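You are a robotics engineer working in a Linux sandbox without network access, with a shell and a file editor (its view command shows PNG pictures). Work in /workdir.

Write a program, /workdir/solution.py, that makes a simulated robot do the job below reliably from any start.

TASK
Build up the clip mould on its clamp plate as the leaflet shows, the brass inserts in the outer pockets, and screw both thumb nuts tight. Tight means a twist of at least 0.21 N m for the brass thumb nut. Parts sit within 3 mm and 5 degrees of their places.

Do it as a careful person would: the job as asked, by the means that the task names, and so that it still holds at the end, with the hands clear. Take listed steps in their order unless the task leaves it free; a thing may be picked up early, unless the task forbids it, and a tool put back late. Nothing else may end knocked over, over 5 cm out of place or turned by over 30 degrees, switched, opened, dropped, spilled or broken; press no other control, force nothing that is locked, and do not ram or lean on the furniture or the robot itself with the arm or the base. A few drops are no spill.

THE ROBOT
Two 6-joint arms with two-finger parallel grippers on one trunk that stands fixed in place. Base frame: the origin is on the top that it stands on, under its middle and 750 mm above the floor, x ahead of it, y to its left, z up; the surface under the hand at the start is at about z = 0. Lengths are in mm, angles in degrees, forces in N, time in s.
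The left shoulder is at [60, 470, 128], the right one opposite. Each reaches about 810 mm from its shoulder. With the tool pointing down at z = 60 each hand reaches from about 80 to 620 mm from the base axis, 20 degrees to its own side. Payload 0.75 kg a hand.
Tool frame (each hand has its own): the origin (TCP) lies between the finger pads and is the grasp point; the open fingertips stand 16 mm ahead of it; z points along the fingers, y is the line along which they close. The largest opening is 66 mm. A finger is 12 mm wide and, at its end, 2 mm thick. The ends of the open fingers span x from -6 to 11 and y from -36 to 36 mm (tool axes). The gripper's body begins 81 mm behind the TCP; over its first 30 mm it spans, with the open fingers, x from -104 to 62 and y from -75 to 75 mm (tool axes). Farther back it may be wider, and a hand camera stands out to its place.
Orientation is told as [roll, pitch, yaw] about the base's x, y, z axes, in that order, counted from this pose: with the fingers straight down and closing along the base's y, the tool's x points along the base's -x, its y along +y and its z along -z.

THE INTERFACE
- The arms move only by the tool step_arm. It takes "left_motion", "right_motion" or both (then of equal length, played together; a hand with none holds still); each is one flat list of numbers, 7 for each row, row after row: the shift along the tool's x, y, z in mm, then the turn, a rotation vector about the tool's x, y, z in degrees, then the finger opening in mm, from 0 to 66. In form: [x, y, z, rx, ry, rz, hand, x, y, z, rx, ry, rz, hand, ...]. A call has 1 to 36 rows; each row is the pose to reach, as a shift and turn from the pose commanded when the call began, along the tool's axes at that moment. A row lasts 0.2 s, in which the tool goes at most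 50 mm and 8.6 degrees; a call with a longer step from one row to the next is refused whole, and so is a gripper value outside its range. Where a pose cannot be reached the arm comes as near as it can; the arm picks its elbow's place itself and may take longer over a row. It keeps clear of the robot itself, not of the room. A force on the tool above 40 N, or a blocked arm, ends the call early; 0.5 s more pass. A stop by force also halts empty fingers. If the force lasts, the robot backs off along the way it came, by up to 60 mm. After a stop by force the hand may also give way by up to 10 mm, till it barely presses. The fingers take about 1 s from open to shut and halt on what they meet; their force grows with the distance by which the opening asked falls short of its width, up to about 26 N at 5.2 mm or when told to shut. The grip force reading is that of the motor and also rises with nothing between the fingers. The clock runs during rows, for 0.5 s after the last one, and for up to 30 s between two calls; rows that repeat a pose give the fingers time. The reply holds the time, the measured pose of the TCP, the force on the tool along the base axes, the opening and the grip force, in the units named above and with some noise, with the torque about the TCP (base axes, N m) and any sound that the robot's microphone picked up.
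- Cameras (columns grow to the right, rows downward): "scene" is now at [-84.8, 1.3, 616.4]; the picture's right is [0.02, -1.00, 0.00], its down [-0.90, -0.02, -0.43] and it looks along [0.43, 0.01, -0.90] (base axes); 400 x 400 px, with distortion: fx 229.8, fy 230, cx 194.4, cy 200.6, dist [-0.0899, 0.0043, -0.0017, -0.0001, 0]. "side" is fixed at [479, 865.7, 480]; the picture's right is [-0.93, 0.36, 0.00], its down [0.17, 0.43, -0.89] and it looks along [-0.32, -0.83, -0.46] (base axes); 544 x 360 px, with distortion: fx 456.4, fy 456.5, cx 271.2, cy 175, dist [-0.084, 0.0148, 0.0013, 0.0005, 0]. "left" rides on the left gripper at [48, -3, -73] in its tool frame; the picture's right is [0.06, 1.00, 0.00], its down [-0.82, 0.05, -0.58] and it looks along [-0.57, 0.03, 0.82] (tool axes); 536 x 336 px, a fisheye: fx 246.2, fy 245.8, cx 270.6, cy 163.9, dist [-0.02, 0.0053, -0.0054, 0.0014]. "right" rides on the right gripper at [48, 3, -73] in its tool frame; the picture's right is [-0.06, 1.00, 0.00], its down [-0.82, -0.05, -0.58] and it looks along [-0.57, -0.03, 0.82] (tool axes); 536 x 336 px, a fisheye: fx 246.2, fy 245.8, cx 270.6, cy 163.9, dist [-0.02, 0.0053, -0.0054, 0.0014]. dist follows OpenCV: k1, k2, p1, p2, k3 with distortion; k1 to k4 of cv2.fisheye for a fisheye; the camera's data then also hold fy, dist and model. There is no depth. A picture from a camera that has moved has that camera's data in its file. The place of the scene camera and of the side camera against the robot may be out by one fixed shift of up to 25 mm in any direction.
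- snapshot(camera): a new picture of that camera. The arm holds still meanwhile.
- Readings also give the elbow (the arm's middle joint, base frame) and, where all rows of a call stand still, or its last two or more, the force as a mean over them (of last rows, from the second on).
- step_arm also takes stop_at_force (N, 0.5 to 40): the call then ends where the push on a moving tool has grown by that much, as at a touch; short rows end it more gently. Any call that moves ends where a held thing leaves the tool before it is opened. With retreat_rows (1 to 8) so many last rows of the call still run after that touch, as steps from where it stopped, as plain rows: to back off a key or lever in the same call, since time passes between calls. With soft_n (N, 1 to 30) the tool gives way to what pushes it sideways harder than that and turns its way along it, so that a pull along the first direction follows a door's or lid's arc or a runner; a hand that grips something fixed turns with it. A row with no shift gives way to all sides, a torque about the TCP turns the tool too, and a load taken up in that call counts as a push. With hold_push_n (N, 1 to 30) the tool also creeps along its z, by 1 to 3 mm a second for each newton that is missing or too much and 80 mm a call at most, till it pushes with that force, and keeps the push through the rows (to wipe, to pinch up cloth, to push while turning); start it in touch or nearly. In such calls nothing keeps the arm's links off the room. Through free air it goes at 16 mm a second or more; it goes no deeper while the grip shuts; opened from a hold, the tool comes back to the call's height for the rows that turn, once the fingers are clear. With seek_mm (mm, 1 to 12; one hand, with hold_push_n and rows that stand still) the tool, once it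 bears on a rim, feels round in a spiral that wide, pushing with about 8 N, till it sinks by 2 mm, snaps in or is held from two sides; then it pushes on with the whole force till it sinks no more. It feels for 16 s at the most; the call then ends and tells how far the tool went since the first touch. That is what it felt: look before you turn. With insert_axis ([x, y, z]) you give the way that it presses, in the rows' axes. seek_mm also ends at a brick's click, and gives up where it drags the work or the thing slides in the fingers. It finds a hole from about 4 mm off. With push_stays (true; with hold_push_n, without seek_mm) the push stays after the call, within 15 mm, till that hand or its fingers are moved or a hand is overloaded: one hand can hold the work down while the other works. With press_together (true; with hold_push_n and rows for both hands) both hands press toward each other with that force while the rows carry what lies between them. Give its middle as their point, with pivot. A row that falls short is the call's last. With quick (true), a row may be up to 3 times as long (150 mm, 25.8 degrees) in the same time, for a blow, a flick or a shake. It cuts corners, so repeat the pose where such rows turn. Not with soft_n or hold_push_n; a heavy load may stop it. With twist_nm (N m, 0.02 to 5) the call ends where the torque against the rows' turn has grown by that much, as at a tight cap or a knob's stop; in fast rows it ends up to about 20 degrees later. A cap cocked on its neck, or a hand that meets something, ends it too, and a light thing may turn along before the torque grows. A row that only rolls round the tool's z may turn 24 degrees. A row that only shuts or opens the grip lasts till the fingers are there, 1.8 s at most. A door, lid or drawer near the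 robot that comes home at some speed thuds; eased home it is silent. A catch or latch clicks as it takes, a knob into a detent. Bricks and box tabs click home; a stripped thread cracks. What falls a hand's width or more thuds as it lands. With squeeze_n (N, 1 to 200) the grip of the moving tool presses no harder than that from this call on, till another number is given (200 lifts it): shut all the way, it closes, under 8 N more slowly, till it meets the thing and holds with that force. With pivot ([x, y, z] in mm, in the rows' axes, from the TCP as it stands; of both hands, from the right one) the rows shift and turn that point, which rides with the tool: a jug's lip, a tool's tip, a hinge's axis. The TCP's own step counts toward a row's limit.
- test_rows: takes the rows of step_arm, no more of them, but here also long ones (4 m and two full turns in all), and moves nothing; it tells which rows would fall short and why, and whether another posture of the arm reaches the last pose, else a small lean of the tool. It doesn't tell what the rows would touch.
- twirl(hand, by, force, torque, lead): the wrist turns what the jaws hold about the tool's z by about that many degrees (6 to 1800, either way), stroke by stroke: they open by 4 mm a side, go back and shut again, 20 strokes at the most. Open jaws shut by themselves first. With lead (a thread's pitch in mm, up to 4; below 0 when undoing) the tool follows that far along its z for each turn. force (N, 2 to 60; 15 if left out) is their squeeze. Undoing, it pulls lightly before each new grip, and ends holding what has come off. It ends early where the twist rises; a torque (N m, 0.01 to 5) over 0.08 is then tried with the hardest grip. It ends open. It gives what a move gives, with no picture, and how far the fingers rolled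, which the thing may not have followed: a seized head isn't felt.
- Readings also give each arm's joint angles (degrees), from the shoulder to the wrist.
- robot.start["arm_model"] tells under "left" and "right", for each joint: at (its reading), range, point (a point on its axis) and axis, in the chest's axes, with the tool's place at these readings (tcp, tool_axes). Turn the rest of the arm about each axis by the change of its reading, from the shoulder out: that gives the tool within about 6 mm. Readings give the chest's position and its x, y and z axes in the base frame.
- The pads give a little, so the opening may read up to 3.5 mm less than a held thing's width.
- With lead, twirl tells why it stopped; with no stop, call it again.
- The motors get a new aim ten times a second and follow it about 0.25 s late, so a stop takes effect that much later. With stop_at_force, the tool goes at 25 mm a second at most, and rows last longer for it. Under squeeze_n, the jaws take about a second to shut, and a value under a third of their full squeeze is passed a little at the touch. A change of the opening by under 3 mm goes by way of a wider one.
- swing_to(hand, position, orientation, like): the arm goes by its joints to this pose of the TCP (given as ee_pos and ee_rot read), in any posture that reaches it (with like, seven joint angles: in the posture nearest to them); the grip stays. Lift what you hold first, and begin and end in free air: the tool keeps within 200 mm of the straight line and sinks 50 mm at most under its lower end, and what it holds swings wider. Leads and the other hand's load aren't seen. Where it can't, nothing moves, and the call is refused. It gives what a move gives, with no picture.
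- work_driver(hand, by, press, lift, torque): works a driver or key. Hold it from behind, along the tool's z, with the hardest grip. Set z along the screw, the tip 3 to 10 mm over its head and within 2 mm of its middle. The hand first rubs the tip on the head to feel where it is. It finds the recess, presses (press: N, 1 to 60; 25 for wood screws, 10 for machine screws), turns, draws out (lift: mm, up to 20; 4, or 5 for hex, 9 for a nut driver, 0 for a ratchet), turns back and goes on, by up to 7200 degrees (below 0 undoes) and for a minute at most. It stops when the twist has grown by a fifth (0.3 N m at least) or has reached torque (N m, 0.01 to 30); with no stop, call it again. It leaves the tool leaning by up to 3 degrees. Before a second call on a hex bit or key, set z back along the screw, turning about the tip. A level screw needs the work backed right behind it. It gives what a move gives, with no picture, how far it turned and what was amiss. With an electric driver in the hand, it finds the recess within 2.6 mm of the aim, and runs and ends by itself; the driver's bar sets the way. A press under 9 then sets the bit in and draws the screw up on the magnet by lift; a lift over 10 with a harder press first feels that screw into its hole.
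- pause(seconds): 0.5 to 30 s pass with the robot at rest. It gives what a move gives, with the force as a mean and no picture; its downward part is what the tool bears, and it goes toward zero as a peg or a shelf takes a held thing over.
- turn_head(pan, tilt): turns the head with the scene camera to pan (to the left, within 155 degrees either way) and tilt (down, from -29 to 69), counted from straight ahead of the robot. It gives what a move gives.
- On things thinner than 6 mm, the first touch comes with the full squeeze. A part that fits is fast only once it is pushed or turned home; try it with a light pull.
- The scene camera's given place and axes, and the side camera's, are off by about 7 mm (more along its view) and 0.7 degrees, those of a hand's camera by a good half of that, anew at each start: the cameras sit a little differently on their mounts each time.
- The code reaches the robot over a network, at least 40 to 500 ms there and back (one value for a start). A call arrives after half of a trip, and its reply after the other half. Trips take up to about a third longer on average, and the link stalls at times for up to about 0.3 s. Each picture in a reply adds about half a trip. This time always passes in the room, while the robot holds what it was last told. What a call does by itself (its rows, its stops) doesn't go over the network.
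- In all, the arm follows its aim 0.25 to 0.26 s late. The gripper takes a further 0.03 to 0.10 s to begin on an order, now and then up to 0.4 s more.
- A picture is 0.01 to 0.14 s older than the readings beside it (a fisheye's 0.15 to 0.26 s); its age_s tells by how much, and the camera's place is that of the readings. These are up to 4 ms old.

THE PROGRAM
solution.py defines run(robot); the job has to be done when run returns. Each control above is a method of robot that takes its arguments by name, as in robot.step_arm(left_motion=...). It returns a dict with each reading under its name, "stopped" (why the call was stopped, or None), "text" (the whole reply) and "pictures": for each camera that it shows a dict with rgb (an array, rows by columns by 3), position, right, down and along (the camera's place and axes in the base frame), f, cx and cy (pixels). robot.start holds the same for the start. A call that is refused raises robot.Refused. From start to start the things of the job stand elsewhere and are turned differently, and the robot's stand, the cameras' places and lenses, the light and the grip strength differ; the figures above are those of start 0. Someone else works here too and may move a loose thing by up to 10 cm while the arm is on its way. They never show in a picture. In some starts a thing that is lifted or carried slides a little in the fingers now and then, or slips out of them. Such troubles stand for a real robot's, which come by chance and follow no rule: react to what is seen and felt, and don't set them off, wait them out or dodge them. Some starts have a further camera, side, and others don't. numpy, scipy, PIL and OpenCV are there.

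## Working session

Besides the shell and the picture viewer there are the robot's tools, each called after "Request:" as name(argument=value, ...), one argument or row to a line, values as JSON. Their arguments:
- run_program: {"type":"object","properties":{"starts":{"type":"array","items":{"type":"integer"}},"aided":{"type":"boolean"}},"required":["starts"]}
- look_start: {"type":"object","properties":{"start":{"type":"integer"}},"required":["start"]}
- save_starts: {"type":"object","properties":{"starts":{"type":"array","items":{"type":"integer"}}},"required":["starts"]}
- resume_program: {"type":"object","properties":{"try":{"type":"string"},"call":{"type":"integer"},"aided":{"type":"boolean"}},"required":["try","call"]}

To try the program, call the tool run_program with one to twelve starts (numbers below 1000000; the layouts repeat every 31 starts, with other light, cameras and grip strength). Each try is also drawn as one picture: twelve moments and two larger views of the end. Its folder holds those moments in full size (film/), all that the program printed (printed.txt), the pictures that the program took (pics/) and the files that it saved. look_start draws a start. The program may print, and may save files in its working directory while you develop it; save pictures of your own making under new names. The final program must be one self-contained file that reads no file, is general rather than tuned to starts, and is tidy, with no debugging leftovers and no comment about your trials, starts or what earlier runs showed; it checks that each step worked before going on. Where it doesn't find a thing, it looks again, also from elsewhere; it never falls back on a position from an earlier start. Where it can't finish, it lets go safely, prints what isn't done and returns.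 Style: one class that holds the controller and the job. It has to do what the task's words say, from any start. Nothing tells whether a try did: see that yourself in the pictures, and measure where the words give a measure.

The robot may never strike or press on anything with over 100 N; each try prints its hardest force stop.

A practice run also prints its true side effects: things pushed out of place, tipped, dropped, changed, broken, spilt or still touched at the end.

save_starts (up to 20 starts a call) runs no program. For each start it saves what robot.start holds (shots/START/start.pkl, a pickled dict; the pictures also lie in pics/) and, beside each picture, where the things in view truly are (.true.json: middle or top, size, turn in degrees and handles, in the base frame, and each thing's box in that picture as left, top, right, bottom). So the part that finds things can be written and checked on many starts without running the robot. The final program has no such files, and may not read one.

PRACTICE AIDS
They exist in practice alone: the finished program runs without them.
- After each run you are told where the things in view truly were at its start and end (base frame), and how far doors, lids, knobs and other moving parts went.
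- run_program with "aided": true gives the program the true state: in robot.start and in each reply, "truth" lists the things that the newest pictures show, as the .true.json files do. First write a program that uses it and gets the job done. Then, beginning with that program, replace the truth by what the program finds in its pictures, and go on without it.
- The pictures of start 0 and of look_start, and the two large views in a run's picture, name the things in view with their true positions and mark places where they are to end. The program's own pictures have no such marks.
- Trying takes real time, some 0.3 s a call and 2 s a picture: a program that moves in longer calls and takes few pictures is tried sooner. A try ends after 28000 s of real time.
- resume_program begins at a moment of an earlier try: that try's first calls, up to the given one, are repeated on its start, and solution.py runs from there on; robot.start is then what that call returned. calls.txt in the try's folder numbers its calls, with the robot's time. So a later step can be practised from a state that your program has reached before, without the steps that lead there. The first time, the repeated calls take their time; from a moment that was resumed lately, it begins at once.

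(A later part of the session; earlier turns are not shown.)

Request:
run_program(
  starts=[112,113,114,115,116,117,118,119,120,121,122,123],
)

```text
start 112: the program ran to its end; ended at 1343 s after 723 calls; force stops 0; side effects: none; picture: runs/035_start112/film.png
truly, at the start (base frame, mm): blue spacer block middle [130.0, -31.0, 17.0], turned -85.0 degrees; yellow return spring middle [433.0, 239.0, 12.0], turned -15.0 degrees; thick black washer middle [384.0, -61.0, 16.0], turned -103.0 degrees; blue spacer block middle [251.0, 357.0, 17.0], turned -158.0 degrees; yellow return spring middle [41.0, 151.0, 12.0], turned 43.0 degrees; thick black washer middle [361.0, -162.0, 16.0], turned -103.0 degrees; red ejector plate middle [343.0, 270.0, 29.0], turned 13.0 degrees; pocketed core plate middle [355.0, 487.0, 9.0], turned 167.0 degrees; brass core insert middle [199.0, -32.0, 8.0], turned -59.0 degrees; black core insert middle [169.0, 39.0, 8.0], turned -130.0 degrees; black core insert middle [185.0, -165.0, 8.0], turned -122.0 degrees; brass core insert middle [214.0, -113.0, 8.0], turned -56.0 degrees; cavity cover plate middle [406.0, 78.0, 11.0], turned 73.0 degrees; copper sprue bush middle [41.0, -216.0, 12.0], turned -153.0 degrees; steel locating ring middle [182.0, -310.0, 5.0], turned 86.0 degrees; brass thumb nut middle [376.0, -257.0, 9.0], turned -36.0 degrees
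truly, at the end (base frame, mm): blue spacer block middle [265.0, 34.0, 33.0], turned -90.0 degrees; yellow return spring middle [285.0, 100.0, 38.0], turned 23.0 degrees; thick black washer middle [266.0, 166.0, 92.0], turned 13.0 degrees; blue spacer block middle [265.0, 166.0, 33.0], turned 90.0 degrees; yellow return spring middle [246.0, 101.0, 38.0], turned -48.0 degrees; thick black washer middle [265.0, 34.0, 92.0], turned 74.0 degrees; red ejector plate middle [265.0, 100.0, 45.0], turned -90.0 degrees; pocketed core plate middle [265.0, 100.0, 59.0], turned 90.0 degrees; brass core insert middle [264.0, 59.0, 68.0], turned -90.0 degrees; black core insert middle [264.0, 83.0, 68.0], turned -91.0 degrees; black core insert middle [265.0, 118.0, 68.0], turned -90.0 degrees; brass core insert middle [265.0, 141.0, 68.0], turned -90.0 degrees; cavity cover plate middle [265.0, 100.0, 79.0], turned 90.0 degrees; copper sprue bush middle [265.0, 100.0, 91.0], turned -121.0 degrees; steel locating ring middle [265.0, 100.0, 95.0], turned 116.0 degrees; brass thumb nut middle [265.0, 34.0, 103.0], turned 122.0 degrees
The mould is built up and both thumb nuts are tight.

start 113: the program ran to its end; ended at 1178 s after 658 calls; force stops 0; side effects: none; picture: runs/035_start113/film.png
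truly, at the start (base frame, mm): blue spacer block middle [105.0, -131.0, 17.0], turned -119.0 degrees; yellow return spring middle [355.0, 60.0, 12.0], turned 23.0 degrees; thick black washer middle [459.0, -255.0, 16.0], turned -89.0 degrees; blue spacer block middle [112.0, 38.0, 17.0], turned 158.0 degrees; yellow return spring middle [192.0, 113.0, 12.0], turned -174.0 degrees; thick black washer middle [461.0, -359.0, 16.0], turned -89.0 degrees; red ejector plate middle [237.0, 220.0, 29.0], turned 129.0 degrees; pocketed core plate middle [435.0, 291.0, 9.0], turned 81.0 degrees; brass core insert middle [230.0, -207.0, 8.0], turned -105.0 degrees; black core insert middle [378.0, -195.0, 8.0], turned 62.0 degrees; black core insert middle [70.0, -195.0, 8.0], turned 46.0 degrees; brass core insert middle [379.0, -276.0, 8.0], turned -59.0 degrees; cavity cover plate middle [410.0, -63.0, 11.0], turned 90.0 degrees; copper sprue bush middle [520.0, -446.0, 12.0], turned 147.0 degrees; steel locating ring middle [363.0, -383.0, 5.0], turned 46.0 degrees; brass thumb nut middle [114.0, -281.0, 9.0], turned 120.0 degrees
truly, at the end (base frame, mm): blue spacer block middle [265.0, -116.0, 33.0], turned -90.0 degrees; yellow return spring middle [245.0, -51.0, 38.0], turned -99.0 degrees; thick black washer middle [266.0, 16.0, 92.0], turned -61.0 degrees; blue spacer block middle [265.0, 16.0, 33.0], turned 90.0 degrees; yellow return spring middle [284.0, -50.0, 38.0], turned 67.0 degrees; thick black washer middle [265.0, -116.0, 92.0], turned -31.0 degrees; red ejector plate middle [265.0, -50.0, 45.0], turned 90.0 degrees; pocketed core plate middle [265.0, -50.0, 59.0], turned 90.0 degrees; brass core insert middle [265.0, -91.0, 68.0], turned -90.0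 degrees; black core insert middle [265.0, -67.0, 68.0], turned 90.0 degrees; black core insert middle [265.0, -33.0, 68.0], turned 90.0 degrees; brass core insert middle [265.0, -9.0, 68.0], turned 90.0 degrees; cavity cover plate middle [265.0, -50.0, 79.0], turned 90.0 degrees; copper sprue bush middle [265.0, -50.0, 91.0], turned -154.0 degrees; steel locating ring middle [265.0, -50.0, 95.0], turned 135.0 degrees; brass thumb nut middle [265.0, 16.0, 103.0], turned -114.0 degrees
The mould is built up and both thumb nuts are tight.

start 114: the program ran to its end; ended at 1417 s after 686 calls; force stops 0; side effects: none; picture: runs/035_start114/film.png
truly, at the start (base frame, mm): blue spacer block middle [13.0, 186.0, 17.0], turned -124.0 degrees; yellow return spring middle [430.0, 268.0, 12.0], turned 92.0 degrees; thick black washer middle [412.0, -124.0, 16.0], turned -97.0 degrees; blue spacer block middle [121.0, 217.0, 17.0], turned -17.0 degrees; yellow return spring middle [390.0, 203.0, 12.0], turned 151.0 degrees; thick black washer middle [399.0, -227.0, 16.0], turned -97.0 degrees; red ejector plate middle [334.0, 295.0, 29.0], turned -154.0 degrees; pocketed core plate middle [309.0, 461.0, 9.0], turned -32.0 degrees; brass core insert middle [109.0, 7.0, 8.0], turned -55.0 degrees; black core insert middle [268.0, -103.0, 8.0], turned -116.0 degrees; black core insert middle [281.0, -177.0, 8.0], turned -65.0 degrees; brass core insert middle [460.0, -341.0, 8.0], turned -77.0 degrees; cavity cover plate middle [368.0, -38.0, 11.0], turned 1.0 degrees; copper sprue bush middle [347.0, 63.0, 12.0], turned 83.0 degrees; steel locating ring middle [485.0, -238.0, 5.0], turned 173.0 degrees; brass thumb nut middle [296.0, -264.0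, 9.0], turned 154.0 degrees
truly, at the end (base frame, mm): blue spacer block middle [215.0, 116.0, 33.0], turned -90.0 degrees; thick black washer middle [215.0, 117.0, 92.0], turned 22.0 degrees; blue spacer block middle [215.0, -16.0, 33.0], turned -90.0 degrees; yellow return spring middle [235.0, 49.0, 38.0], turned -178.0 degrees; thick black washer middle [215.0, -16.0, 92.0], turned 21.0 degrees; red ejector plate middle [215.0, 50.0, 45.0], turned 90.0 degrees; pocketed core plate middle [215.0, 50.0, 59.0], turned -90.0 degrees; brass core insert middle [215.0, 90.0, 68.0], turned -90.0 degrees; black core insert middle [215.0, 33.0, 68.0], turned -90.0 degrees; black core insert middle [215.0, 66.0, 68.0], turned -90.0 degrees; brass core insert middle [215.0, 9.0, 68.0], turned -90.0 degrees; cavity cover plate middle [215.0, 50.0, 79.0], turned 90.0 degrees; copper sprue bush middle [216.0, 50.0, 91.0], turned 54.0 degrees; steel locating ring middle [215.0, 51.0, 95.0], turned 24.0 degrees; brass thumb nut middle [215.0, 116.0, 103.0], turned -151.0 degrees; brass thumb nut middle [215.0, -16.0, 103.0], turned 4.0 degrees
The mould is built up and both thumb nuts are tight.

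start 115: the program ran to its end; ended at 1227 s after 646 calls; force stops 0; side effects: none; picture: runs/035_start115/film.png
truly, at the start (base frame, mm): blue spacer block middle [105.0, 5.0, 17.0], turned 51.0 degrees; yellow return spring middle [242.0, 164.0, 12.0], turned -145.0 degrees; thick black washer middle [424.0, -226.0, 16.0], turned -90.0 degrees; blue spacer block middle [84.0, 135.0, 17.0], turned -6.0 degrees; yellow return spring middle [439.0, 152.0, 12.0], turned -21.0 degrees; thick black washer middle [424.0, -330.0, 16.0], turned -90.0 degrees; red ejector plate middle [239.0, 333.0, 29.0], turned 174.0 degrees; pocketed core plate middle [334.0, 153.0, 9.0], turned 68.0 degrees; brass core insert middle [225.0, -177.0, 8.0], turned 57.0 degrees; black core insert middle [131.0, -170.0, 8.0], turned -111.0 degrees; black core insert middle [40.0, -149.0, 8.0], turned -139.0 degrees; brass core insert middle [189.0, -254.0, 8.0], turned -120.0 degrees; cavity cover plate middle [370.0, -38.0, 11.0], turned -130.0 degrees; copper sprue bush middle [254.0, -255.0, 12.0], turned 23.0 degrees; steel locating ring middle [354.0, -180.0, 5.0], turned -102.0 degrees; brass thumb nut middle [66.0, -325.0, 9.0], turned 106.0 degrees
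truly, at the end (base frame, mm): blue spacer block middle [215.0, -66.0, 33.0], turned 90.0 degrees; yellow return spring middle [196.0, 0.0, 38.0], turned 96.0 degrees; thick black washer middle [215.0, 66.0, 92.0], turned 29.0 degrees; blue spacer block middle [215.0, 66.0, 33.0], turned 90.0 degrees; yellow return spring middle [234.0, 0.0, 38.0], turned 129.0 degrees; thick black washer middle [215.0, -67.0, 92.0], turned -30.0 degrees; red ejector plate middle [215.0, 0.0, 45.0], turned 90.0 degrees; pocketed core plate middle [215.0, 0.0, 59.0], turned 90.0 degrees; brass core insert middle [215.0, -41.0, 68.0], turned 90.0 degrees; black core insert middle [214.0, 16.0, 68.0], turned -90.0 degrees; black core insert middle [215.0, -17.0, 68.0], turned -90.0 degrees; brass core insert middle [214.0, 41.0, 68.0], turned -90.0 degrees; cavity cover plate middle [215.0, 0.0, 79.0], turned -90.0 degrees; copper sprue bush middle [215.0, 0.0, 91.0], turned 24.0 degrees; steel locating ring middle [215.0, -1.0, 95.0], turned -43.0 degrees; brass thumb nut middle [215.0, 66.0, 103.0], turned -56.0 degrees
The mould is built up and both thumb nuts are tight.

start 116: the program ran to its end; ended at 1491 s after 686 calls; force stops 0; side effects: none; picture: runs/035_start116/film.png
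truly, at the start (base frame, mm): blue spacer block middle [149.0, 203.0, 17.0], turned 68.0 degrees; yellow return spring middle [31.0, 239.0, 12.0], turned -131.0 degrees; thick black washer middle [405.0, -181.0, 16.0], turned -104.0 degrees; blue spacer block middle [250.0, 292.0, 17.0], turned -1.0 degrees; yellow return spring middle [210.0, 132.0, 12.0], turned -175.0 degrees; thick black washer middle [379.0, -282.0, 16.0], turned -104.0 degrees; red ejector plate middle [326.0, 156.0, 29.0], turned 96.0 degrees; pocketed core plate middle [422.0, 180.0, 9.0], turned -92.0 degrees; brass core insert middle [116.0, -224.0, 8.0], turned -86.0 degrees; black core insert middle [267.0, -223.0, 8.0], turned -85.0 degrees; black core insert middle [267.0, -314.0, 8.0], turned -86.0 degrees; brass core insert middle [310.0, -154.0, 8.0], turned -98.0 degrees; cavity cover plate middle [363.0, -4.0, 11.0], turned -102.0 degrees; copper sprue bush middle [211.0, -300.0, 12.0], turned 128.0 degrees; steel locating ring middle [141.0, -70.0, 5.0], turned -179.0 degrees; brass thumb nut middle [268.0, -452.0, 9.0], turned -80.0 degrees
truly, at the end (base frame, mm): blue spacer block middle [215.0, 16.0, 33.0], turned 90.0 degrees; yellow return spring middle [235.0, -50.0, 38.0], turned -40.0 degrees; thick black washer middle [215.0, 16.0, 92.0], turned -115.0 degrees; blue spacer block middle [215.0, -116.0, 33.0], turned -90.0 degrees; yellow return spring middle [195.0, -50.0, 38.0], turned 67.0 degrees; thick black washer middle [215.0, -117.0, 92.0], turned -55.0 degrees; red ejector plate middle [215.0, -50.0, 45.0], turned 90.0 degrees; pocketed core plate middle [215.0, -50.0, 59.0], turned -90.0 degrees; brass core insert middle [215.0, -91.0, 68.0], turned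 -90.0 degrees; black core insert middle [216.0, -67.0, 68.0], turned -90.0 degrees; black core insert middle [216.0, -33.0, 68.0], turned -90.0 degrees; brass core insert middle [215.0, -9.0, 68.0], turned -90.0 degrees; cavity cover plate middle [215.0, -50.0, 79.0], turned -90.0 degrees; copper sprue bush middle [216.0, -50.0, 91.0], turned 159.0 degrees; steel locating ring middle [216.0, -50.0, 95.0], turned -118.0 degrees; brass thumb nut middle [215.0, -116.0, 103.0], turned -44.0 degrees
The mould is built up and both thumb nuts are tight.

start 117: the program ran to its end; ended at 1442 s after 679 calls; force stops 0; side effects: none; picture: runs/035_start117/film.png
truly, at the start (base frame, mm): blue spacer block middle [183.0, 200.0, 17.0], turned -71.0 degrees; yellow return spring middle [388.0, 155.0, 12.0], turned 131.0 degrees; thick black washer middle [421.0, -216.0, 16.0], turned -86.0 degrees; blue spacer block middle [242.0, 352.0, 17.0], turned 99.0 degrees; yellow return spring middle [341.0, 388.0, 12.0], turned 36.0 degrees; thick black washer middle [429.0, -319.0, 16.0], turned -86.0 degrees; red ejector plate middle [349.0, 258.0, 29.0], turned -62.0 degrees; pocketed core plate middle [506.0, 314.0, 9.0], turned 110.0 degrees; brass core insert middle [128.0, -155.0, 8.0], turned -111.0 degrees; black core insert middle [307.0, -149.0, 8.0], turned 142.0 degrees; black core insert middle [304.0, -286.0, 8.0], turned 178.0 degrees; brass core insert middle [421.0, -130.0, 8.0], turned -113.0 degrees; cavity cover plate middle [409.0, -52.0, 11.0], turned -3.0 degrees; copper sprue bush middle [451.0, -438.0, 12.0], turned -74.0 degrees; steel locating ring middle [405.0, 64.0, 5.0], turned -109.0 degrees; brass thumb nut middle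 [188.0, -270.0, 9.0], turned -75.0 degrees
truly, at the end (base frame, mm): blue spacer block middle [265.0, 66.0, 33.0], turned -90.0 degrees; yellow return spring middle [285.0, -1.0, 38.0], turned -167.0 degrees; thick black washer middle [265.0, 66.0, 92.0], turned 33.0 degrees; blue spacer block middle [265.0, -66.0, 33.0], turned 90.0 degrees; yellow return spring middle [246.0, -1.0, 38.0], turned -113.0 degrees; thick black washer middle [265.0, -66.0, 92.0], turned -27.0 degrees; red ejector plate middle [265.0, 0.0, 45.0], turned -90.0 degrees; pocketed core plate middle [265.0, 0.0, 59.0], turned 90.0 degrees; brass core insert middle [266.0, -41.0, 68.0], turned -90.0 degrees; black core insert middle [265.0, 17.0, 68.0], turned 90.0 degrees; black core insert middle [265.0, -17.0, 68.0], turned -90.0 degrees; brass core insert middle [265.0, 41.0, 68.0], turned 90.0 degrees; cavity cover plate middle [265.0, 0.0, 79.0], turned 90.0 degrees; copper sprue bush middle [265.0, -1.0, 91.0], turned -14.0 degrees; steel locating ring middle [265.0, -1.0, 95.0], turned -138.0 degrees; brass thumb nut middle [265.0, -66.0, 103.0], turned -96.0 degrees
The mould is built up and both thumb nuts are tight.

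start 118: the program ran to its end; ended at 1345 s after 722 calls; force stops 0; side effects: none; picture: runs/035_start118/film.png
truly, at the start (base frame, mm): blue spacer block middle [323.0, 303.0, 17.0], turned -107.0 degrees; yellow return spring middle [169.0, 137.0, 12.0], turned -8.0 degrees; thick black washer middle [453.0, -142.0, 16.0], turned -101.0 degrees; blue spacer block middle [255.0, 460.0, 17.0], turned -154.0 degrees; yellow return spring middle [265.0, 249.0, 12.0], turned -11.0 degrees; thick black washer middle [433.0, -244.0, 16.0], turned -101.0 degrees; red ejector plate middle [54.0, 198.0, 29.0], turned 82.0 degrees; pocketed core plate middle [428.0, 388.0, 9.0], turned -78.0 degrees; brass core insert middle [175.0, -70.0, 8.0], turned -102.0 degrees; black core insert middle [380.0, -69.0, 8.0], turned -90.0 degrees; black core insert middle [242.0, -142.0, 8.0], turned -139.0 degrees; brass core insert middle [183.0, -134.0, 8.0], turned -101.0 degrees; cavity cover plate middle [427.0, 33.0, 11.0], turned -141.0 degrees; copper sprue bush middle [418.0, 198.0, 12.0], turned -115.0 degrees; steel locating ring middle [123.0, 75.0, 5.0], turned -98.0 degrees; brass thumb nut middle [116.0, -215.0, 9.0], turned -18.0 degrees
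truly, at the end (base frame, mm): blue spacer block middle [265.0, 166.0, 33.0], turned -90.0 degrees; yellow return spring middle [246.0, 100.0, 38.0], turned -126.0 degrees; thick black washer middle [266.0, 166.0, 92.0], turned 5.0 degrees; blue spacer block middle [265.0, 34.0, 33.0], turned 90.0 degrees; yellow return spring middle [285.0, 101.0, 38.0], turned 49.0 degrees; thick black washer middle [265.0, 34.0, 92.0], turned 95.0 degrees; red ejector plate middle [265.0, 100.0, 45.0], turned 90.0 degrees; pocketed core plate middle [265.0, 100.0, 59.0], turned -90.0 degrees; brass core insert middle [265.0, 60.0, 68.0], turned -90.0 degrees; black core insert middle [266.0, 117.0, 68.0], turned -90.0 degrees; black core insert middle [266.0, 83.0, 68.0], turned -90.0 degrees; brass core insert middle [265.0, 141.0, 68.0], turned -90.0 degrees; cavity cover plate middle [265.0, 100.0, 79.0], turned -90.0 degrees; copper sprue bush middle [265.0, 100.0, 91.0], turned -144.0 degrees; steel locating ring middle [266.0, 100.0, 95.0], turned -99.0 degrees; brass thumb nut middle [265.0, 166.0, 103.0], turned -27.0 degrees
The mould is built up and both thumb nuts are tight.

start 119: the program ran to its end; ended at 1636 s after 786 calls; force stops 0; side effects: none; picture: runs/035_start119/film.png
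truly, at the start (base frame, mm): blue spacer block middle [242.0, 339.0, 17.0], turned -145.0 degrees; yellow return spring middle [182.0, 178.0, 12.0], turned -15.0 degrees; thick black washer middle [398.0, -193.0, 16.0], turned -91.0 degrees; blue spacer block middle [145.0, -7.0, 17.0], turned -69.0 degrees; yellow return spring middle [161.0, 46.0, 12.0], turned -27.0 degrees; thick black washer middle [397.0, -297.0, 16.0], turned -91.0 degrees; red ejector plate middle [346.0, 250.0, 29.0], turned 129.0 degrees; pocketed core plate middle [463.0, 248.0, 9.0], turned -101.0 degrees; brass core insert middle [223.0, -168.0, 8.0], turned -85.0 degrees; black core insert middle [297.0, -173.0, 8.0], turned -95.0 degrees; black core insert middle [112.0, -324.0, 8.0], turned 125.0 degrees; brass core insert middle [304.0, -239.0, 8.0], turned -140.0 degrees; cavity cover plate middle [437.0, -50.0, 11.0], turned -57.0 degrees; copper sprue bush middle [492.0, -353.0, 12.0], turned 60.0 degrees; steel locating ring middle [135.0, -173.0, 5.0], turned -165.0 degrees; brass thumb nut middle [464.0, -290.0, 9.0], turned -59.0 degrees
truly, at the end (base frame, mm): blue spacer block middle [265.0, -66.0, 33.0], turned -90.0 degrees; yellow return spring middle [285.0, 0.0, 38.0], turned 45.0 degrees; thick black washer middle [265.0, 67.0, 92.0], turned 27.0 degrees; blue spacer block middle [265.0, 66.0, 33.0], turned -90.0 degrees; yellow return spring middle [244.0, 0.0, 38.0], turned -111.0 degrees; thick black washer middle [265.0, -66.0, 92.0], turned -62.0 degrees; red ejector plate middle [265.0, 0.0, 45.0], turned 90.0 degrees; pocketed core plate middle [265.0, 0.0, 59.0], turned -90.0 degrees; brass core insert middle [265.0, 41.0, 68.0], turned -90.0 degrees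; black core insert middle [265.0, -17.0, 68.0], turned -90.0 degrees; black core insert middle [264.0, 17.0, 68.0], turned 90.0 degrees; brass core insert middle [265.0, -41.0, 68.0], turned -89.0 degrees; cavity cover plate middle [265.0, 1.0, 79.0], turned 90.0 degrees; copper sprue bush middle [265.0, 1.0, 91.0], turned 93.0 degrees; steel locating ring middle [265.0, 1.0, 95.0], turned -165.0 degrees; brass thumb nut middle [265.0, 66.0, 103.0], turned 11.0 degrees
The mould is built up and both thumb nuts are tight.

start 120: the program ran to its end; ended at 1407 s after 718 calls; force stops 0; side effects: none; picture: runs/035_start120/film.png
truly, at the start (base frame, mm): blue spacer block middle [195.0, 165.0, 17.0], turned 36.0 degrees; yellow return spring middle [351.0, 94.0, 12.0], turned 150.0 degrees; thick black washer middle [454.0, -204.0, 16.0], turned -89.0 degrees; blue spacer block middle [179.0, 294.0, 17.0], turned 13.0 degrees; yellow return spring middle [127.0, 148.0, 12.0], turned 163.0 degrees; thick black washer middle [456.0, -308.0, 16.0], turned -89.0 degrees; red ejector plate middle [338.0, 217.0, 29.0], turned -47.0 degrees; pocketed core plate middle [505.0, 327.0, 9.0], turned 10.0 degrees; brass core insert middle [350.0, -101.0, 8.0], turned 87.0 degrees; black core insert middle [353.0, -154.0, 8.0], turned -101.0 degrees; black core insert middle [164.0, -114.0, 8.0], turned 94.0 degrees; brass core insert middle [268.0, -155.0, 8.0], turned -9.0 degrees; cavity cover plate middle [436.0, -50.0, 11.0], turned -103.0 degrees; copper sprue bush middle [374.0, -381.0, 12.0], turned -41.0 degrees; steel locating ring middle [104.0, -15.0, 5.0], turned 108.0 degrees; brass thumb nut middle [123.0, -341.0, 9.0], turned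 -51.0 degrees
truly, at the end (base frame, mm): blue spacer block middle [265.0, 66.0, 33.0], turned 90.0 degrees; yellow return spring middle [246.0, -1.0, 38.0], turned 27.0 degrees; thick black washer middle [265.0, 66.0, 92.0], turned 30.0 degrees; blue spacer block middle [265.0, -66.0, 33.0], turned 90.0 degrees; yellow return spring middle [285.0, -1.0, 38.0], turned -109.0 degrees; thick black washer middle [265.0, -65.0, 92.0], turned -29.0 degrees; red ejector plate middle [265.0, 0.0, 45.0], turned -90.0 degrees; pocketed core plate middle [265.0, 0.0, 59.0], turned -90.0 degrees; brass core insert middle [264.0, -41.0, 68.0], turned 90.0 degrees; black core insert middle [265.0, 17.0, 68.0], turned -90.0 degrees; black core insert middle [264.0, -17.0, 68.0], turned 90.0 degrees; brass core insert middle [265.0, 41.0, 68.0], turned 90.0 degrees; cavity cover plate middle [265.0, 0.0, 79.0], turned 90.0 degrees; copper sprue bush middle [265.0, 1.0, 91.0], turned -13.0 degrees; steel locating ring middle [265.0, 1.0, 95.0], turned 46.0 degrees; brass thumb nut middle [265.0, 66.0, 103.0], turned 167.0 degrees
The mould is built up and both thumb nuts are tight.

start 121: the program ran to its end; ended at 1587 s after 804 calls; force stops 0; side effects: none; picture: runs/035_start121/film.png
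truly, at the start (base frame, mm): blue spacer block middle [169.0, -86.0, 17.0], turned -104.0 degrees; yellow return spring middle [166.0, 215.0, 12.0], turned -108.0 degrees; thick black washer middle [473.0, -211.0, 16.0], turned -88.0 degrees; blue spacer block middle [158.0, 48.0, 17.0], turned 82.0 degrees; yellow return spring middle [370.0, 322.0, 12.0], turned 91.0 degrees; thick black washer middle [477.0, -315.0, 16.0], turned -88.0 degrees; red ejector plate middle [51.0, 318.0, 29.0], turned -100.0 degrees; pocketed core plate middle [418.0, 197.0, 9.0], turned -72.0 degrees; brass core insert middle [186.0, -150.0, 8.0], turned -90.0 degrees; black core insert middle [301.0, -169.0, 8.0], turned -99.0 degrees; black core insert middle [122.0, -186.0, 8.0], turned -107.0 degrees; brass core insert middle [271.0, -222.0, 8.0], turned -65.0 degrees; cavity cover plate middle [424.0, -9.0, 11.0], turned 131.0 degrees; copper sprue bush middle [360.0, -283.0, 12.0], turned 130.0 degrees; steel locating ring middle [384.0, -167.0, 5.0], turned -40.0 degrees; brass thumb nut middle [218.0, -253.0, 9.0], turned 167.0 degrees
truly, at the end (base frame, mm): blue spacer block middle [265.0, 66.0, 33.0], turned 90.0 degrees; yellow return spring middle [285.0, -1.0, 38.0], turned -48.0 degrees; thick black washer middle [265.0, 66.0, 92.0], turned 31.0 degrees; blue spacer block middle [265.0, -66.0, 33.0], turned 90.0 degrees; yellow return spring middle [245.0, 0.0, 38.0], turned -63.0 degrees; thick black washer middle [265.0, -66.0, 92.0], turned -29.0 degrees; red ejector plate middle [265.0, 0.0, 45.0], turned -90.0 degrees; pocketed core plate middle [265.0, 0.0, 59.0], turned -90.0 degrees; brass core insert middle [266.0, -41.0, 68.0], turned -90.0 degrees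; black core insert middle [266.0, 17.0, 68.0], turned -90.0 degrees; black core insert middle [266.0, -17.0, 68.0], turned -90.0 degrees; brass core insert middle [266.0, 41.0, 68.0], turned 90.0 degrees; cavity cover plate middle [265.0, 0.0, 79.0], turned 90.0 degrees; copper sprue bush middle [265.0, 0.0, 91.0], turned 160.0 degrees; steel locating ring middle [264.0, -1.0, 95.0], turned 19.0 degrees; brass thumb nut middle [265.0, -66.0, 103.0], turned 152.0 degrees
The mould is built up and both thumb nuts are tight.

start 122: the program ran to its end; ended at 1505 s after 705 calls; force stops 0; side effects: none; picture: runs/035_start122/film.png
truly, at the start (base frame, mm): blue spacer block middle [167.0, 343.0, 17.0], turned 12.0 degrees; yellow return spring middle [261.0, 194.0, 12.0], turned 89.0 degrees; thick black washer middle [453.0, -99.0, 16.0], turned -83.0 degrees; blue spacer block middle [400.0, 186.0, 17.0], turned -55.0 degrees; yellow return spring middle [187.0, 48.0, 12.0], turned -60.0 degrees; thick black washer middle [466.0, -203.0, 16.0], turned -83.0 degrees; red ejector plate middle [396.0, 294.0, 29.0], turned 91.0 degrees; pocketed core plate middle [546.0, 328.0, 9.0], turned 1.0 degrees; brass core insert middle [185.0, -98.0, 8.0], turned -86.0 degrees; black core insert middle [328.0, -122.0, 8.0], turned -117.0 degrees; black core insert middle [98.0, -194.0, 8.0], turned -33.0 degrees; brass core insert middle [368.0, -200.0, 8.0], turned -94.0 degrees; cavity cover plate middle [415.0, 25.0, 11.0], turned -56.0 degrees; copper sprue bush middle [391.0, -146.0, 12.0], turned -106.0 degrees; steel locating ring middle [496.0, -372.0, 5.0], turned -60.0 degrees; brass thumb nut middle [282.0, -356.0, 9.0], turned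 -67.0 degrees
truly, at the end (base frame, mm): blue spacer block middle [265.0, -16.0, 33.0], turned -90.0 degrees; yellow return spring middle [285.0, 49.0, 38.0], turned 154.0 degrees; thick black washer middle [265.0, -16.0, 92.0], turned 156.0 degrees; blue spacer block middle [265.0, 116.0, 33.0], turned -90.0 degrees; yellow return spring middle [245.0, 49.0, 38.0], turned -164.0 degrees; thick black washer middle [265.0, 117.0, 92.0], turned -128.0 degrees; red ejector plate middle [265.0, 50.0, 45.0], turned 90.0 degrees; pocketed core plate middle [265.0, 50.0, 59.0], turned -90.0 degrees; brass core insert middle [264.0, 9.0, 68.0], turned -90.0 degrees; black core insert middle [264.0, 32.0, 68.0], turned -90.0 degrees; black core insert middle [264.0, 66.0, 68.0], turned -90.0 degrees; brass core insert middle [265.0, 91.0, 68.0], turned -90.0 degrees; cavity cover plate middle [265.0, 50.0, 79.0], turned -90.0 degrees; copper sprue bush middle [265.0, 51.0, 91.0], turned 74.0 degrees; steel locating ring middle [265.0, 50.0, 95.0], turned 150.0 degrees; brass thumb nut middle [265.0, 116.0, 103.0], turned 1.0 degrees
The mould is built up and both thumb nuts are tight.

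start 123: the program ran to its end; ended at 1599 s after 732 calls; force stops 0; side effects: none; picture: runs/035_start123/film.png
truly, at the start (base frame, mm): blue spacer block middle [148.0, 33.0, 17.0], turned -99.0 degrees; yellow return spring middle [273.0, 241.0, 12.0], turned 134.0 degrees; thick black washer middle [455.0, -96.0, 16.0], turned -93.0 degrees; blue spacer block middle [125.0, -36.0, 17.0], turned -139.0 degrees; yellow return spring middle [257.0, 293.0, 12.0], turned -123.0 degrees; thick black washer middle [450.0, -200.0, 16.0], turned -93.0 degrees; red ejector plate middle [432.0, 304.0, 29.0], turned 106.0 degrees; pocketed core plate middle [175.0, 171.0, 9.0], turned 55.0 degrees; brass core insert middle [71.0, -119.0, 8.0], turned 48.0 degrees; black core insert middle [263.0, -181.0, 8.0], turned -73.0 degrees; black core insert middle [199.0, -267.0, 8.0], turned 121.0 degrees; brass core insert middle [390.0, -161.0, 8.0], turned -42.0 degrees; cavity cover plate middle [411.0, 73.0, 11.0], turned -61.0 degrees; copper sprue bush middle [389.0, -377.0, 12.0], turned 24.0 degrees; steel locating ring middle [370.0, -57.0, 5.0], turned -91.0 degrees; brass thumb nut middle [346.0, -237.0, 9.0], turned -17.0 degrees
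truly, at the end (base frame, mm): blue spacer block middle [265.0, -66.0, 33.0], turned -90.0 degrees; thick black washer middle [264.0, 66.0, 92.0], turned -154.0 degrees; blue spacer block middle [265.0, 66.0, 33.0], turned -90.0 degrees; thick black washer middle [265.0, -65.0, 92.0], turned -34.0 degrees; red ejector plate middle [265.0, 0.0, 45.0], turned 90.0 degrees; pocketed core plate middle [265.0, 0.0, 59.0], turned 90.0 degrees; brass core insert middle [264.0, -41.0, 68.0], turned 90.0 degrees; black core insert middle [265.0, -17.0, 68.0], turned -90.0 degrees; black core insert middle [264.0, 17.0, 68.0], turned 90.0 degrees; brass core insert middle [265.0, 41.0, 68.0], turned -90.0 degrees; cavity cover plate middle [265.0, 0.0, 79.0], turned -90.0 degrees; copper sprue bush middle [265.0, 0.0, 91.0], turned 161.0 degrees; steel locating ring middle [265.0, 0.0, 95.0], turned 30.0 degrees; brass thumb nut middle [265.0, 66.0, 103.0], turned 53.0 degrees; brass thumb nut middle [265.0, -66.0, 103.0], turned -110.0 degrees; large clip base middle [283.0, -477.0, 21.0], turned 2.0 degrees
The mould is built up and both thumb nuts are tight.
```

```bash
cd /workdir && cmp solution.py old/clean_035.py && echo same && ls runs | grep '^035' && ls runs/035_start112 && cat st8.py && cat st4.py
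```

```text
same
035_start112
035_start113
035_start114
035_start115
035_start116
035_start117
035_start118
035_start119
035_start120
035_start121
035_start122
035_start123
calls.txt
film
film.png
pics
printed.txt
solution.py
import glob,re,sys,numpy as np
for d in sorted(glob.glob(f'runs/{sys.argv[1]}_*')):
    txt=open(d+'/dbg.txt').read()
    for seg in txt.split('===== screw')[1:]:
        o=d[9:]+' '
        for m in re.finditer(r'\] nut \[(.*?)\] (\S+)|\] stroke (\S+) (\S+)|\] twists \[(.*?)\]|(MISHAP)',seg,re.S):
            if m[1]: o+=f' {float(m[1].split()[2]):.1f}({m[2][2:]})'
            elif m[3]: o+=f'>{m[3]}'
            elif m[5]: v=np.array(m[5].split(),float);o+=f' T[{len(v)}:{v[-1]}]'
            else: o+=' MISHAP'
        print(o)
import glob,pickle,re,numpy as np,sys
for d in sorted(glob.glob('runs/0[12]*_*')):
    try: calls,_=pickle.load(open(d+'/log.pkl','rb'))
    except Exception as e: continue
    try: txt=open(d+'/dbg.txt').read().splitlines()
    except: continue
    for i,(n,kw,rep) in enumerate(calls):
        s=rep.get('stopped') or ''
        if 'left the tool' in s:
            arm='left' if 'left hand' in s else 'right'
            part=[l.split('=====')[1] for l in txt if '=====' in l and int(l.split()[0][1:])<=i][-1:]
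            prev=next((c[2] for c in calls[i-1::-1] if arm+'_ee_pos' in c[2]),None)
            # time since grip
            g=[j for j in range(i) if 'squeeze_n' in calls[j][1]]
            t=rep['clock']-calls[g[-1]][2]['clock'] if g else -1
            print(d[5:],i,part,s[11:18],len(kw.get(arm+'_motion',[]))//7,'from',np.round(prev[arm+'_ee_pos']),'at',np.round(rep[arm+'_ee_pos']),f't {t:.1f}',rep.get('heard'))
```

```bash
cd /workdir && for d in runs/035_*; do echo "== $d"; cat $d/printed.txt | head -20; wc -l $d/calls.txt; done; head -30 runs/035_start112/calls.txt; ls runs/035_start112/film; ls runs/035_start112/pics | tail -5
```

```text
== runs/035_start112
The mould is built up and both thumb nuts are tight.
723 runs/035_start112/calls.txt
== runs/035_start113
The mould is built up and both thumb nuts are tight.
658 runs/035_start113/calls.txt
== runs/035_start114
The mould is built up and both thumb nuts are tight.
686 runs/035_start114/calls.txt
== runs/035_start115
The mould is built up and both thumb nuts are tight.
646 runs/035_start115/calls.txt
== runs/035_start116
The mould is built up and both thumb nuts are tight.
686 runs/035_start116/calls.txt
== runs/035_start117
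The mould is built up and both thumb nuts are tight.
679 runs/035_start117/calls.txt
== runs/035_start118
The mould is built up and both thumb nuts are tight.
722 runs/035_start118/calls.txt
== runs/035_start119
The mould is built up and both thumb nuts are tight.
786 runs/035_start119/calls.txt
== runs/035_start120
The mould is built up and both thumb nuts are tight.
718 runs/035_start120/calls.txt
== runs/035_start121
The mould is built up and both thumb nuts are tight.
804 runs/035_start121/calls.txt
== runs/035_start122
The mould is built up and both thumb nuts are tight.
705 runs/035_start122/calls.txt
== runs/035_start123
The mould is built up and both thumb nuts are tight.
732 runs/035_start123/calls.txt
1 3.3 s step_arm
2 7.8 s step_arm
3 9.0 s turn_head
4 9.1 s snapshot
5 16.5 s step_arm
6 16.6 s snapshot
7 21.6 s step_arm
8 21.7 s snapshot
9 27.5 s step_arm
10 27.6 s snapshot
11 33.8 s step_arm
12 38.2 s step_arm
13 38.3 s snapshot
14 41.5 s step_arm
15 41.6 s snapshot
16 45.0 s step_arm
17 45.1 s snapshot
18 50.0 s step_arm
19 50.1 s snapshot
20 57.1 s step_arm
21 57.2 s snapshot
22 64.3 s step_arm
23 64.4 s snapshot
24 72.8 s step_arm
25 72.9 s snapshot
26 81.5 s step_arm
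27 81.6 s snapshot
28 89.5 s step_arm
29 89.6 s snapshot
30 96.7 s step_arm
00_0s.png
01_34s.png
02_97s.png
03_151s.png
04_213s.png
05_306s.png
06_475s.png
07_657s.png
08_812s.png
09_953s.png
10_1173s.png
11_1343s.png
713_left.png
720_left.json
720_left.png
729_left.json
729_left.png
```

View /workdir/runs/035_start112/film.png

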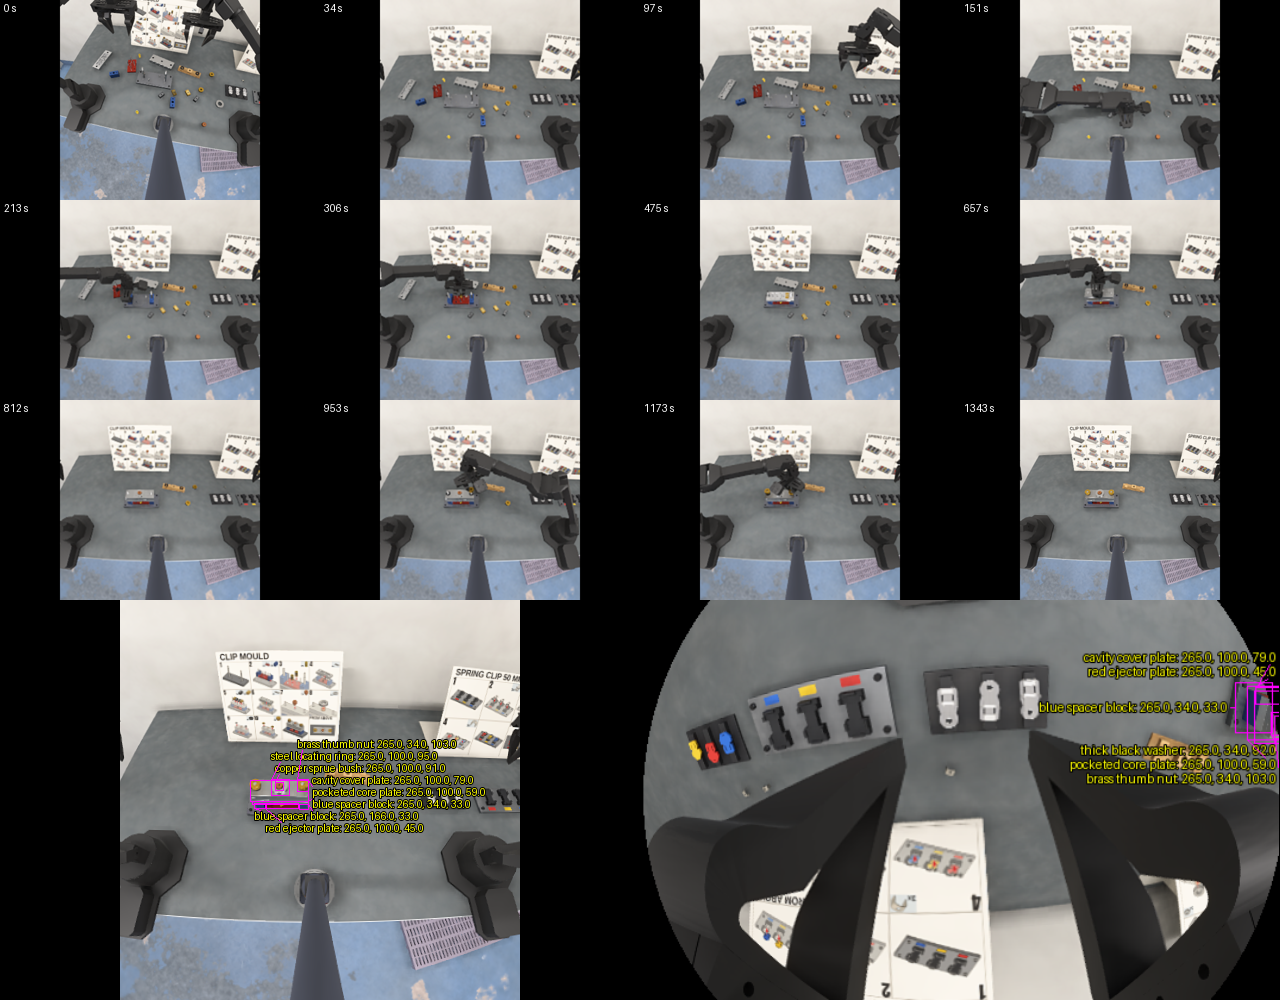

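```bash
cd /workdir && awk '{ $1="";$2="";$3=""; print}' runs/035_*/calls.txt | sort | uniq -c | sort -rn | head -20; for d in runs/035_*; do echo $d $(ls $d/pics/*.png | tail -4 | xargs -n1 basename); done; grep -n "def \|^class " solution.py | sed -n 1,200p
```

```text
   6472    step_arm
   2061    snapshot
     12    turn_head
runs/035_start112 705_left.png 713_left.png 720_left.png 729_left.png
runs/035_start113 637_left.png 645_left.png 651_left.png 700_left.png
runs/035_start114 670_left.png 677_left.png 685_left.png 692_left.png
runs/035_start115 631_left.png 639_left.png 645_left.png 651_left.png
runs/035_start116 672_left.png 679_left.png 686_left.png 693_left.png
runs/035_start117 665_left.png 671_left.png 677_left.png 685_left.png
runs/035_start118 708_left.png 714_left.png 722_left.png 767_left.png
runs/035_start119 738_left.png 745_left.png 751_left.png 797_left.png
runs/035_start120 705_left.png 711_left.png 718_left.png 725_left.png
runs/035_start121 746_left.png 757_left.png 766_left.png 814_left.png
runs/035_start122 687_left.png 697_left.png 704_left.png 710_left.png
runs/035_start123 718_left.png 724_left.png 734_left.png 741_left.png
16:def pose(position=(0, 0, 0), turn=(0, 0, 0)):
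24:def upright(x, y, z=0.0, yaw=0.0):
28:def from_axes(position, axes):
36:def inverse(T):
43:def twist(T):
51:def lifted(T, by):
55:def moved(T, points):
59:def apart(A, B):
64:def yaw_of(T):
68:def tilt_of(T):
72:def wrap(angle, period=360.0):
76:def unit(v):
85:def make_view(picture):
100:def balance(view, where=None):
110:def project(view, points):
128:def lookup(image, pixels):
133:def in_sight(view, pixels, margin=3):
145:def line(a, b, dark=None, weight=1.0, step=2.5):
157:def circle(x, y, z, radius, dark=0, weight=1.0):
165:def frame(x, y, z, length, width, dark=0, weight=1.0, step=2.5):
172:def block(length, width, low, high, dark=0, foot=0.5, step=2.5):
184:def solid(low, high):
189:def post(x, y, radius, low, high, dark=0, top=1.0, side=0.5, foot=0.0, bore=0.0):
199:def model(items, rest=pose()):
210:def gap(shape, T, points, enough=30.0):
222:def hidden(shape, points, eye, grow=-0.2):
245:def behind(shape, T, point, eye, grow=2.0):
251:def outline(view, shape, T, others=()):
289:def edge_strength(view, seen, offsets):
304:def edge_candidates(view, seen, reach):
316:def pixel_jacobian(view, seen, T):
326:def fit(view, shape, start, prior, doubt, others=(), reaches=(5, 3, 2)):
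356:def search(view, shape, start, span, turns, others=(), keep=3):
391:def locate(view, shape, prior, doubt, others=()):
414:def finger_model(opening):
417:        def point(x, y, z):
425:def finger_points(opening, count):
436:def hand_points(opening):
445:def mask_fingers(view, mount, opening):
460:def arm_chain(description, chest):
466:def forward(chain, q):
479:def solve(kinematics, goal, q):
493:def reach_of(chain, T):
497:def leaned(chain, T, reach=EASY_REACH):
518:def true_tool(chain, errors, q):
541:def clamp_plate_items():
553:def spacer_items():
558:def ejector_items():
566:def core_items():
576:def cover_items():
583:def insert_items():
587:def tube_items(radius, bore, low, high):
591:def ring_items(radius, bore, low, high, dark):
596:def bush_items():
601:def stand_items():
606:def leaflet_items():
612:def corner_items():
618:def body_items(feet, neck, column):
624:def shifted(items, offset):
636:def kind(name, items, size, colour, round_=False, tips=0.0, catches=(), seats=(), weight=0.0, rest=pose()):
644:def stance_of(part, rest, size, period, ground=MAT, colour=None):
650:def tipped(part, turn, period):
696:def after_fall(part):
701:def turns_of(period):
706:def grips(stance):
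722:def landing(part, T):
735:def likeness(chan, colour):
744:def colour_at(view, points, colour):
750:def ground_plan(view, finest=1.0):
770:def pattern(shape):
783:def guesses(view, plan, stance, most=4, least=0.58, base=0.0):
817:def rim(stance, grow, z):
826:def thing_at(stance, T, distance, perched=False):
832:def verify(view, stance, place, perched=False):
850:def middle_of(thing):
855:def points_of(thing):
859:def top_of(thing):
863:def in_line(a, b, eye):
868:def clash(a, b, eye):
880:def detect(view, stances, fixed):
893:def detect_perched(view, part, possible):
895:    def best(things, most):
903:    def tilted(thing):
916:def find_leaflets(view):
953:class MouldBuilder:
954:    def __init__(self, robot):
980:    def read(self, reply):
993:    def kinematics(self, arm):
996:    def tool(self, arm):
999:    def mount(self, arm, state=None):
1002:    def camera(self, arm, state=None):
1006:    def place(self, slot, state=None):
1009:    def assume(self, slot, place, spread):
1015:    def look(self, arm):
1029:    def sight(self, arm, view, shape, slot, others=(), least=0.55):
1052:    def sight_mould(self, arm, view, others=()):
1056:    def sight_held(self, arm, view, enough=1.0):
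1064:        def attempt(T, spread, handicap=0.0):
1084:    def take_in(self, view, known=None):
1102:    def phantom(self, thing):
1106:    def may_rest(self, thing, eye):
1116:    def loose(self, part):
1119:    def forget(self, *things):
1122:    def note_loss(self, part, T, unseen=False):
1126:    def lost_at(self, part):
1134:    def room(self, points, skip=None):
1140:    def room_aloft(self, points):
1145:    def send(self, arm, aims, **options):
1162:    def play_rows(self, arm, motion, **options):
1169:    def roll(self, arm, by, pace=20.0):
1176:    def lose_command(self, arm):
1181:    def load(self, arm, q):
1185:    def band(self, arm, q):
1190:    def lead(self, arm, path):
1201:    def follow(self, arm, path, hold=2, free=True, **options):
1207:    def learn_friction(self, arm, before):
1227:    def joints_for(self, arm, goal, margin=4):
1240:    def straight(self, arm, goal, pace=25.0, q=None):
1251:    def move(self, arm, goal, pace=25.0, **options):
1254:    def raised(self, arm, T, z=TRAVEL_Z):
1257:    def swing(self, arm, first, last, z, radius):
1261:        def drawn_in(q):
1274:    def travel(self, arm, goal):
1296:    def settle(self, arm, goal, point, within, tries=5):
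1317:    def nudge(self, arm, step):
1326:    def set_jaws(self, arm, opening, **options):
1330:    def relax(self, arm):
1334:    def use(self, arm):
1340:    def park(self, arm):
1343:    def rise(self, arm):
1349:    def find_mould(self):
1365:    def viewpoint(self, arm, point, z, turn):
1376:    def nearest_arm(self, point):
1379:    def calibrate(self, arm, sightings=3):
1390:    def survey(self, enough, places, z):
1397:    def viewpoints(self, point):
1404:    def look_at(self, point, enough):
1409:    def look_from(self, arm, T):
1420:    def all_found(self):
1423:    def seek(self, part):
1434:    def seek_perched(self, part, point):
1449:    def effort(self, arm, T, opening, skip=None, rise=0.0):
1465:    def seating(self, arm, part, grip, seat, skip=None):
1470:    def best_seating(self, part, seat, skip=None):
1476:    def picking(self, arm, thing, grip):
1489:    def plan(self, part, things):
1509:    def free_place(self, arm, stance, rest, takers):
1540:    def sight_thing(self, arm, thing, spread=None):
1564:    def aiming_at(self, arm, grasp, z):
1577:    def fetch(self, part):
1589:        def grasp():
1626:    def holds(self, arm):
1629:    def check_held(self, arm, view):
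1638:    def carrying(self, arm, place):
1642:    def offset(self, arm, seat):
1646:    def deliver(self, arm):
1665:    def set_down(self, arm, takers):
1684:    def put_back(self, arm):
1691:    def bearing_down(self, arm, depth):
1697:    def stir(self, arm, size, turn):
1709:    def lower(self, arm, seat):
1724:    def fit_part(self, arm, seat_at, turn):
1728:        def seat(z=0.0):
1731:        def observe():
1764:    def release(self, arm):
1770:    def inspect(self, arm, part, seat, felt_in=False):
1796:    def tick_off(self, part, seat):
1802:    def recover(self, arm, part):
1818:    def persist(self, step, recover, tries):
1832:    def add(self, part):
1837:        def step():
1848:    def nut_pose(self, nut):
1851:    def nut_grip(self, arm, nut):
1854:    def over_nut(self, arm, nut):
1864:    def tighten(self, arm):
1873:    def screw_down(self, nut):
1902:    def back_off(self):
1908:    def explore(self):
1915:    def assemble(self):
1923:    def put_away(self):
1932:    def clear_hands(self):
1938:    def attempt(self, step, tries=3):
1941:    def work(self):
1958:def run(robot):
```

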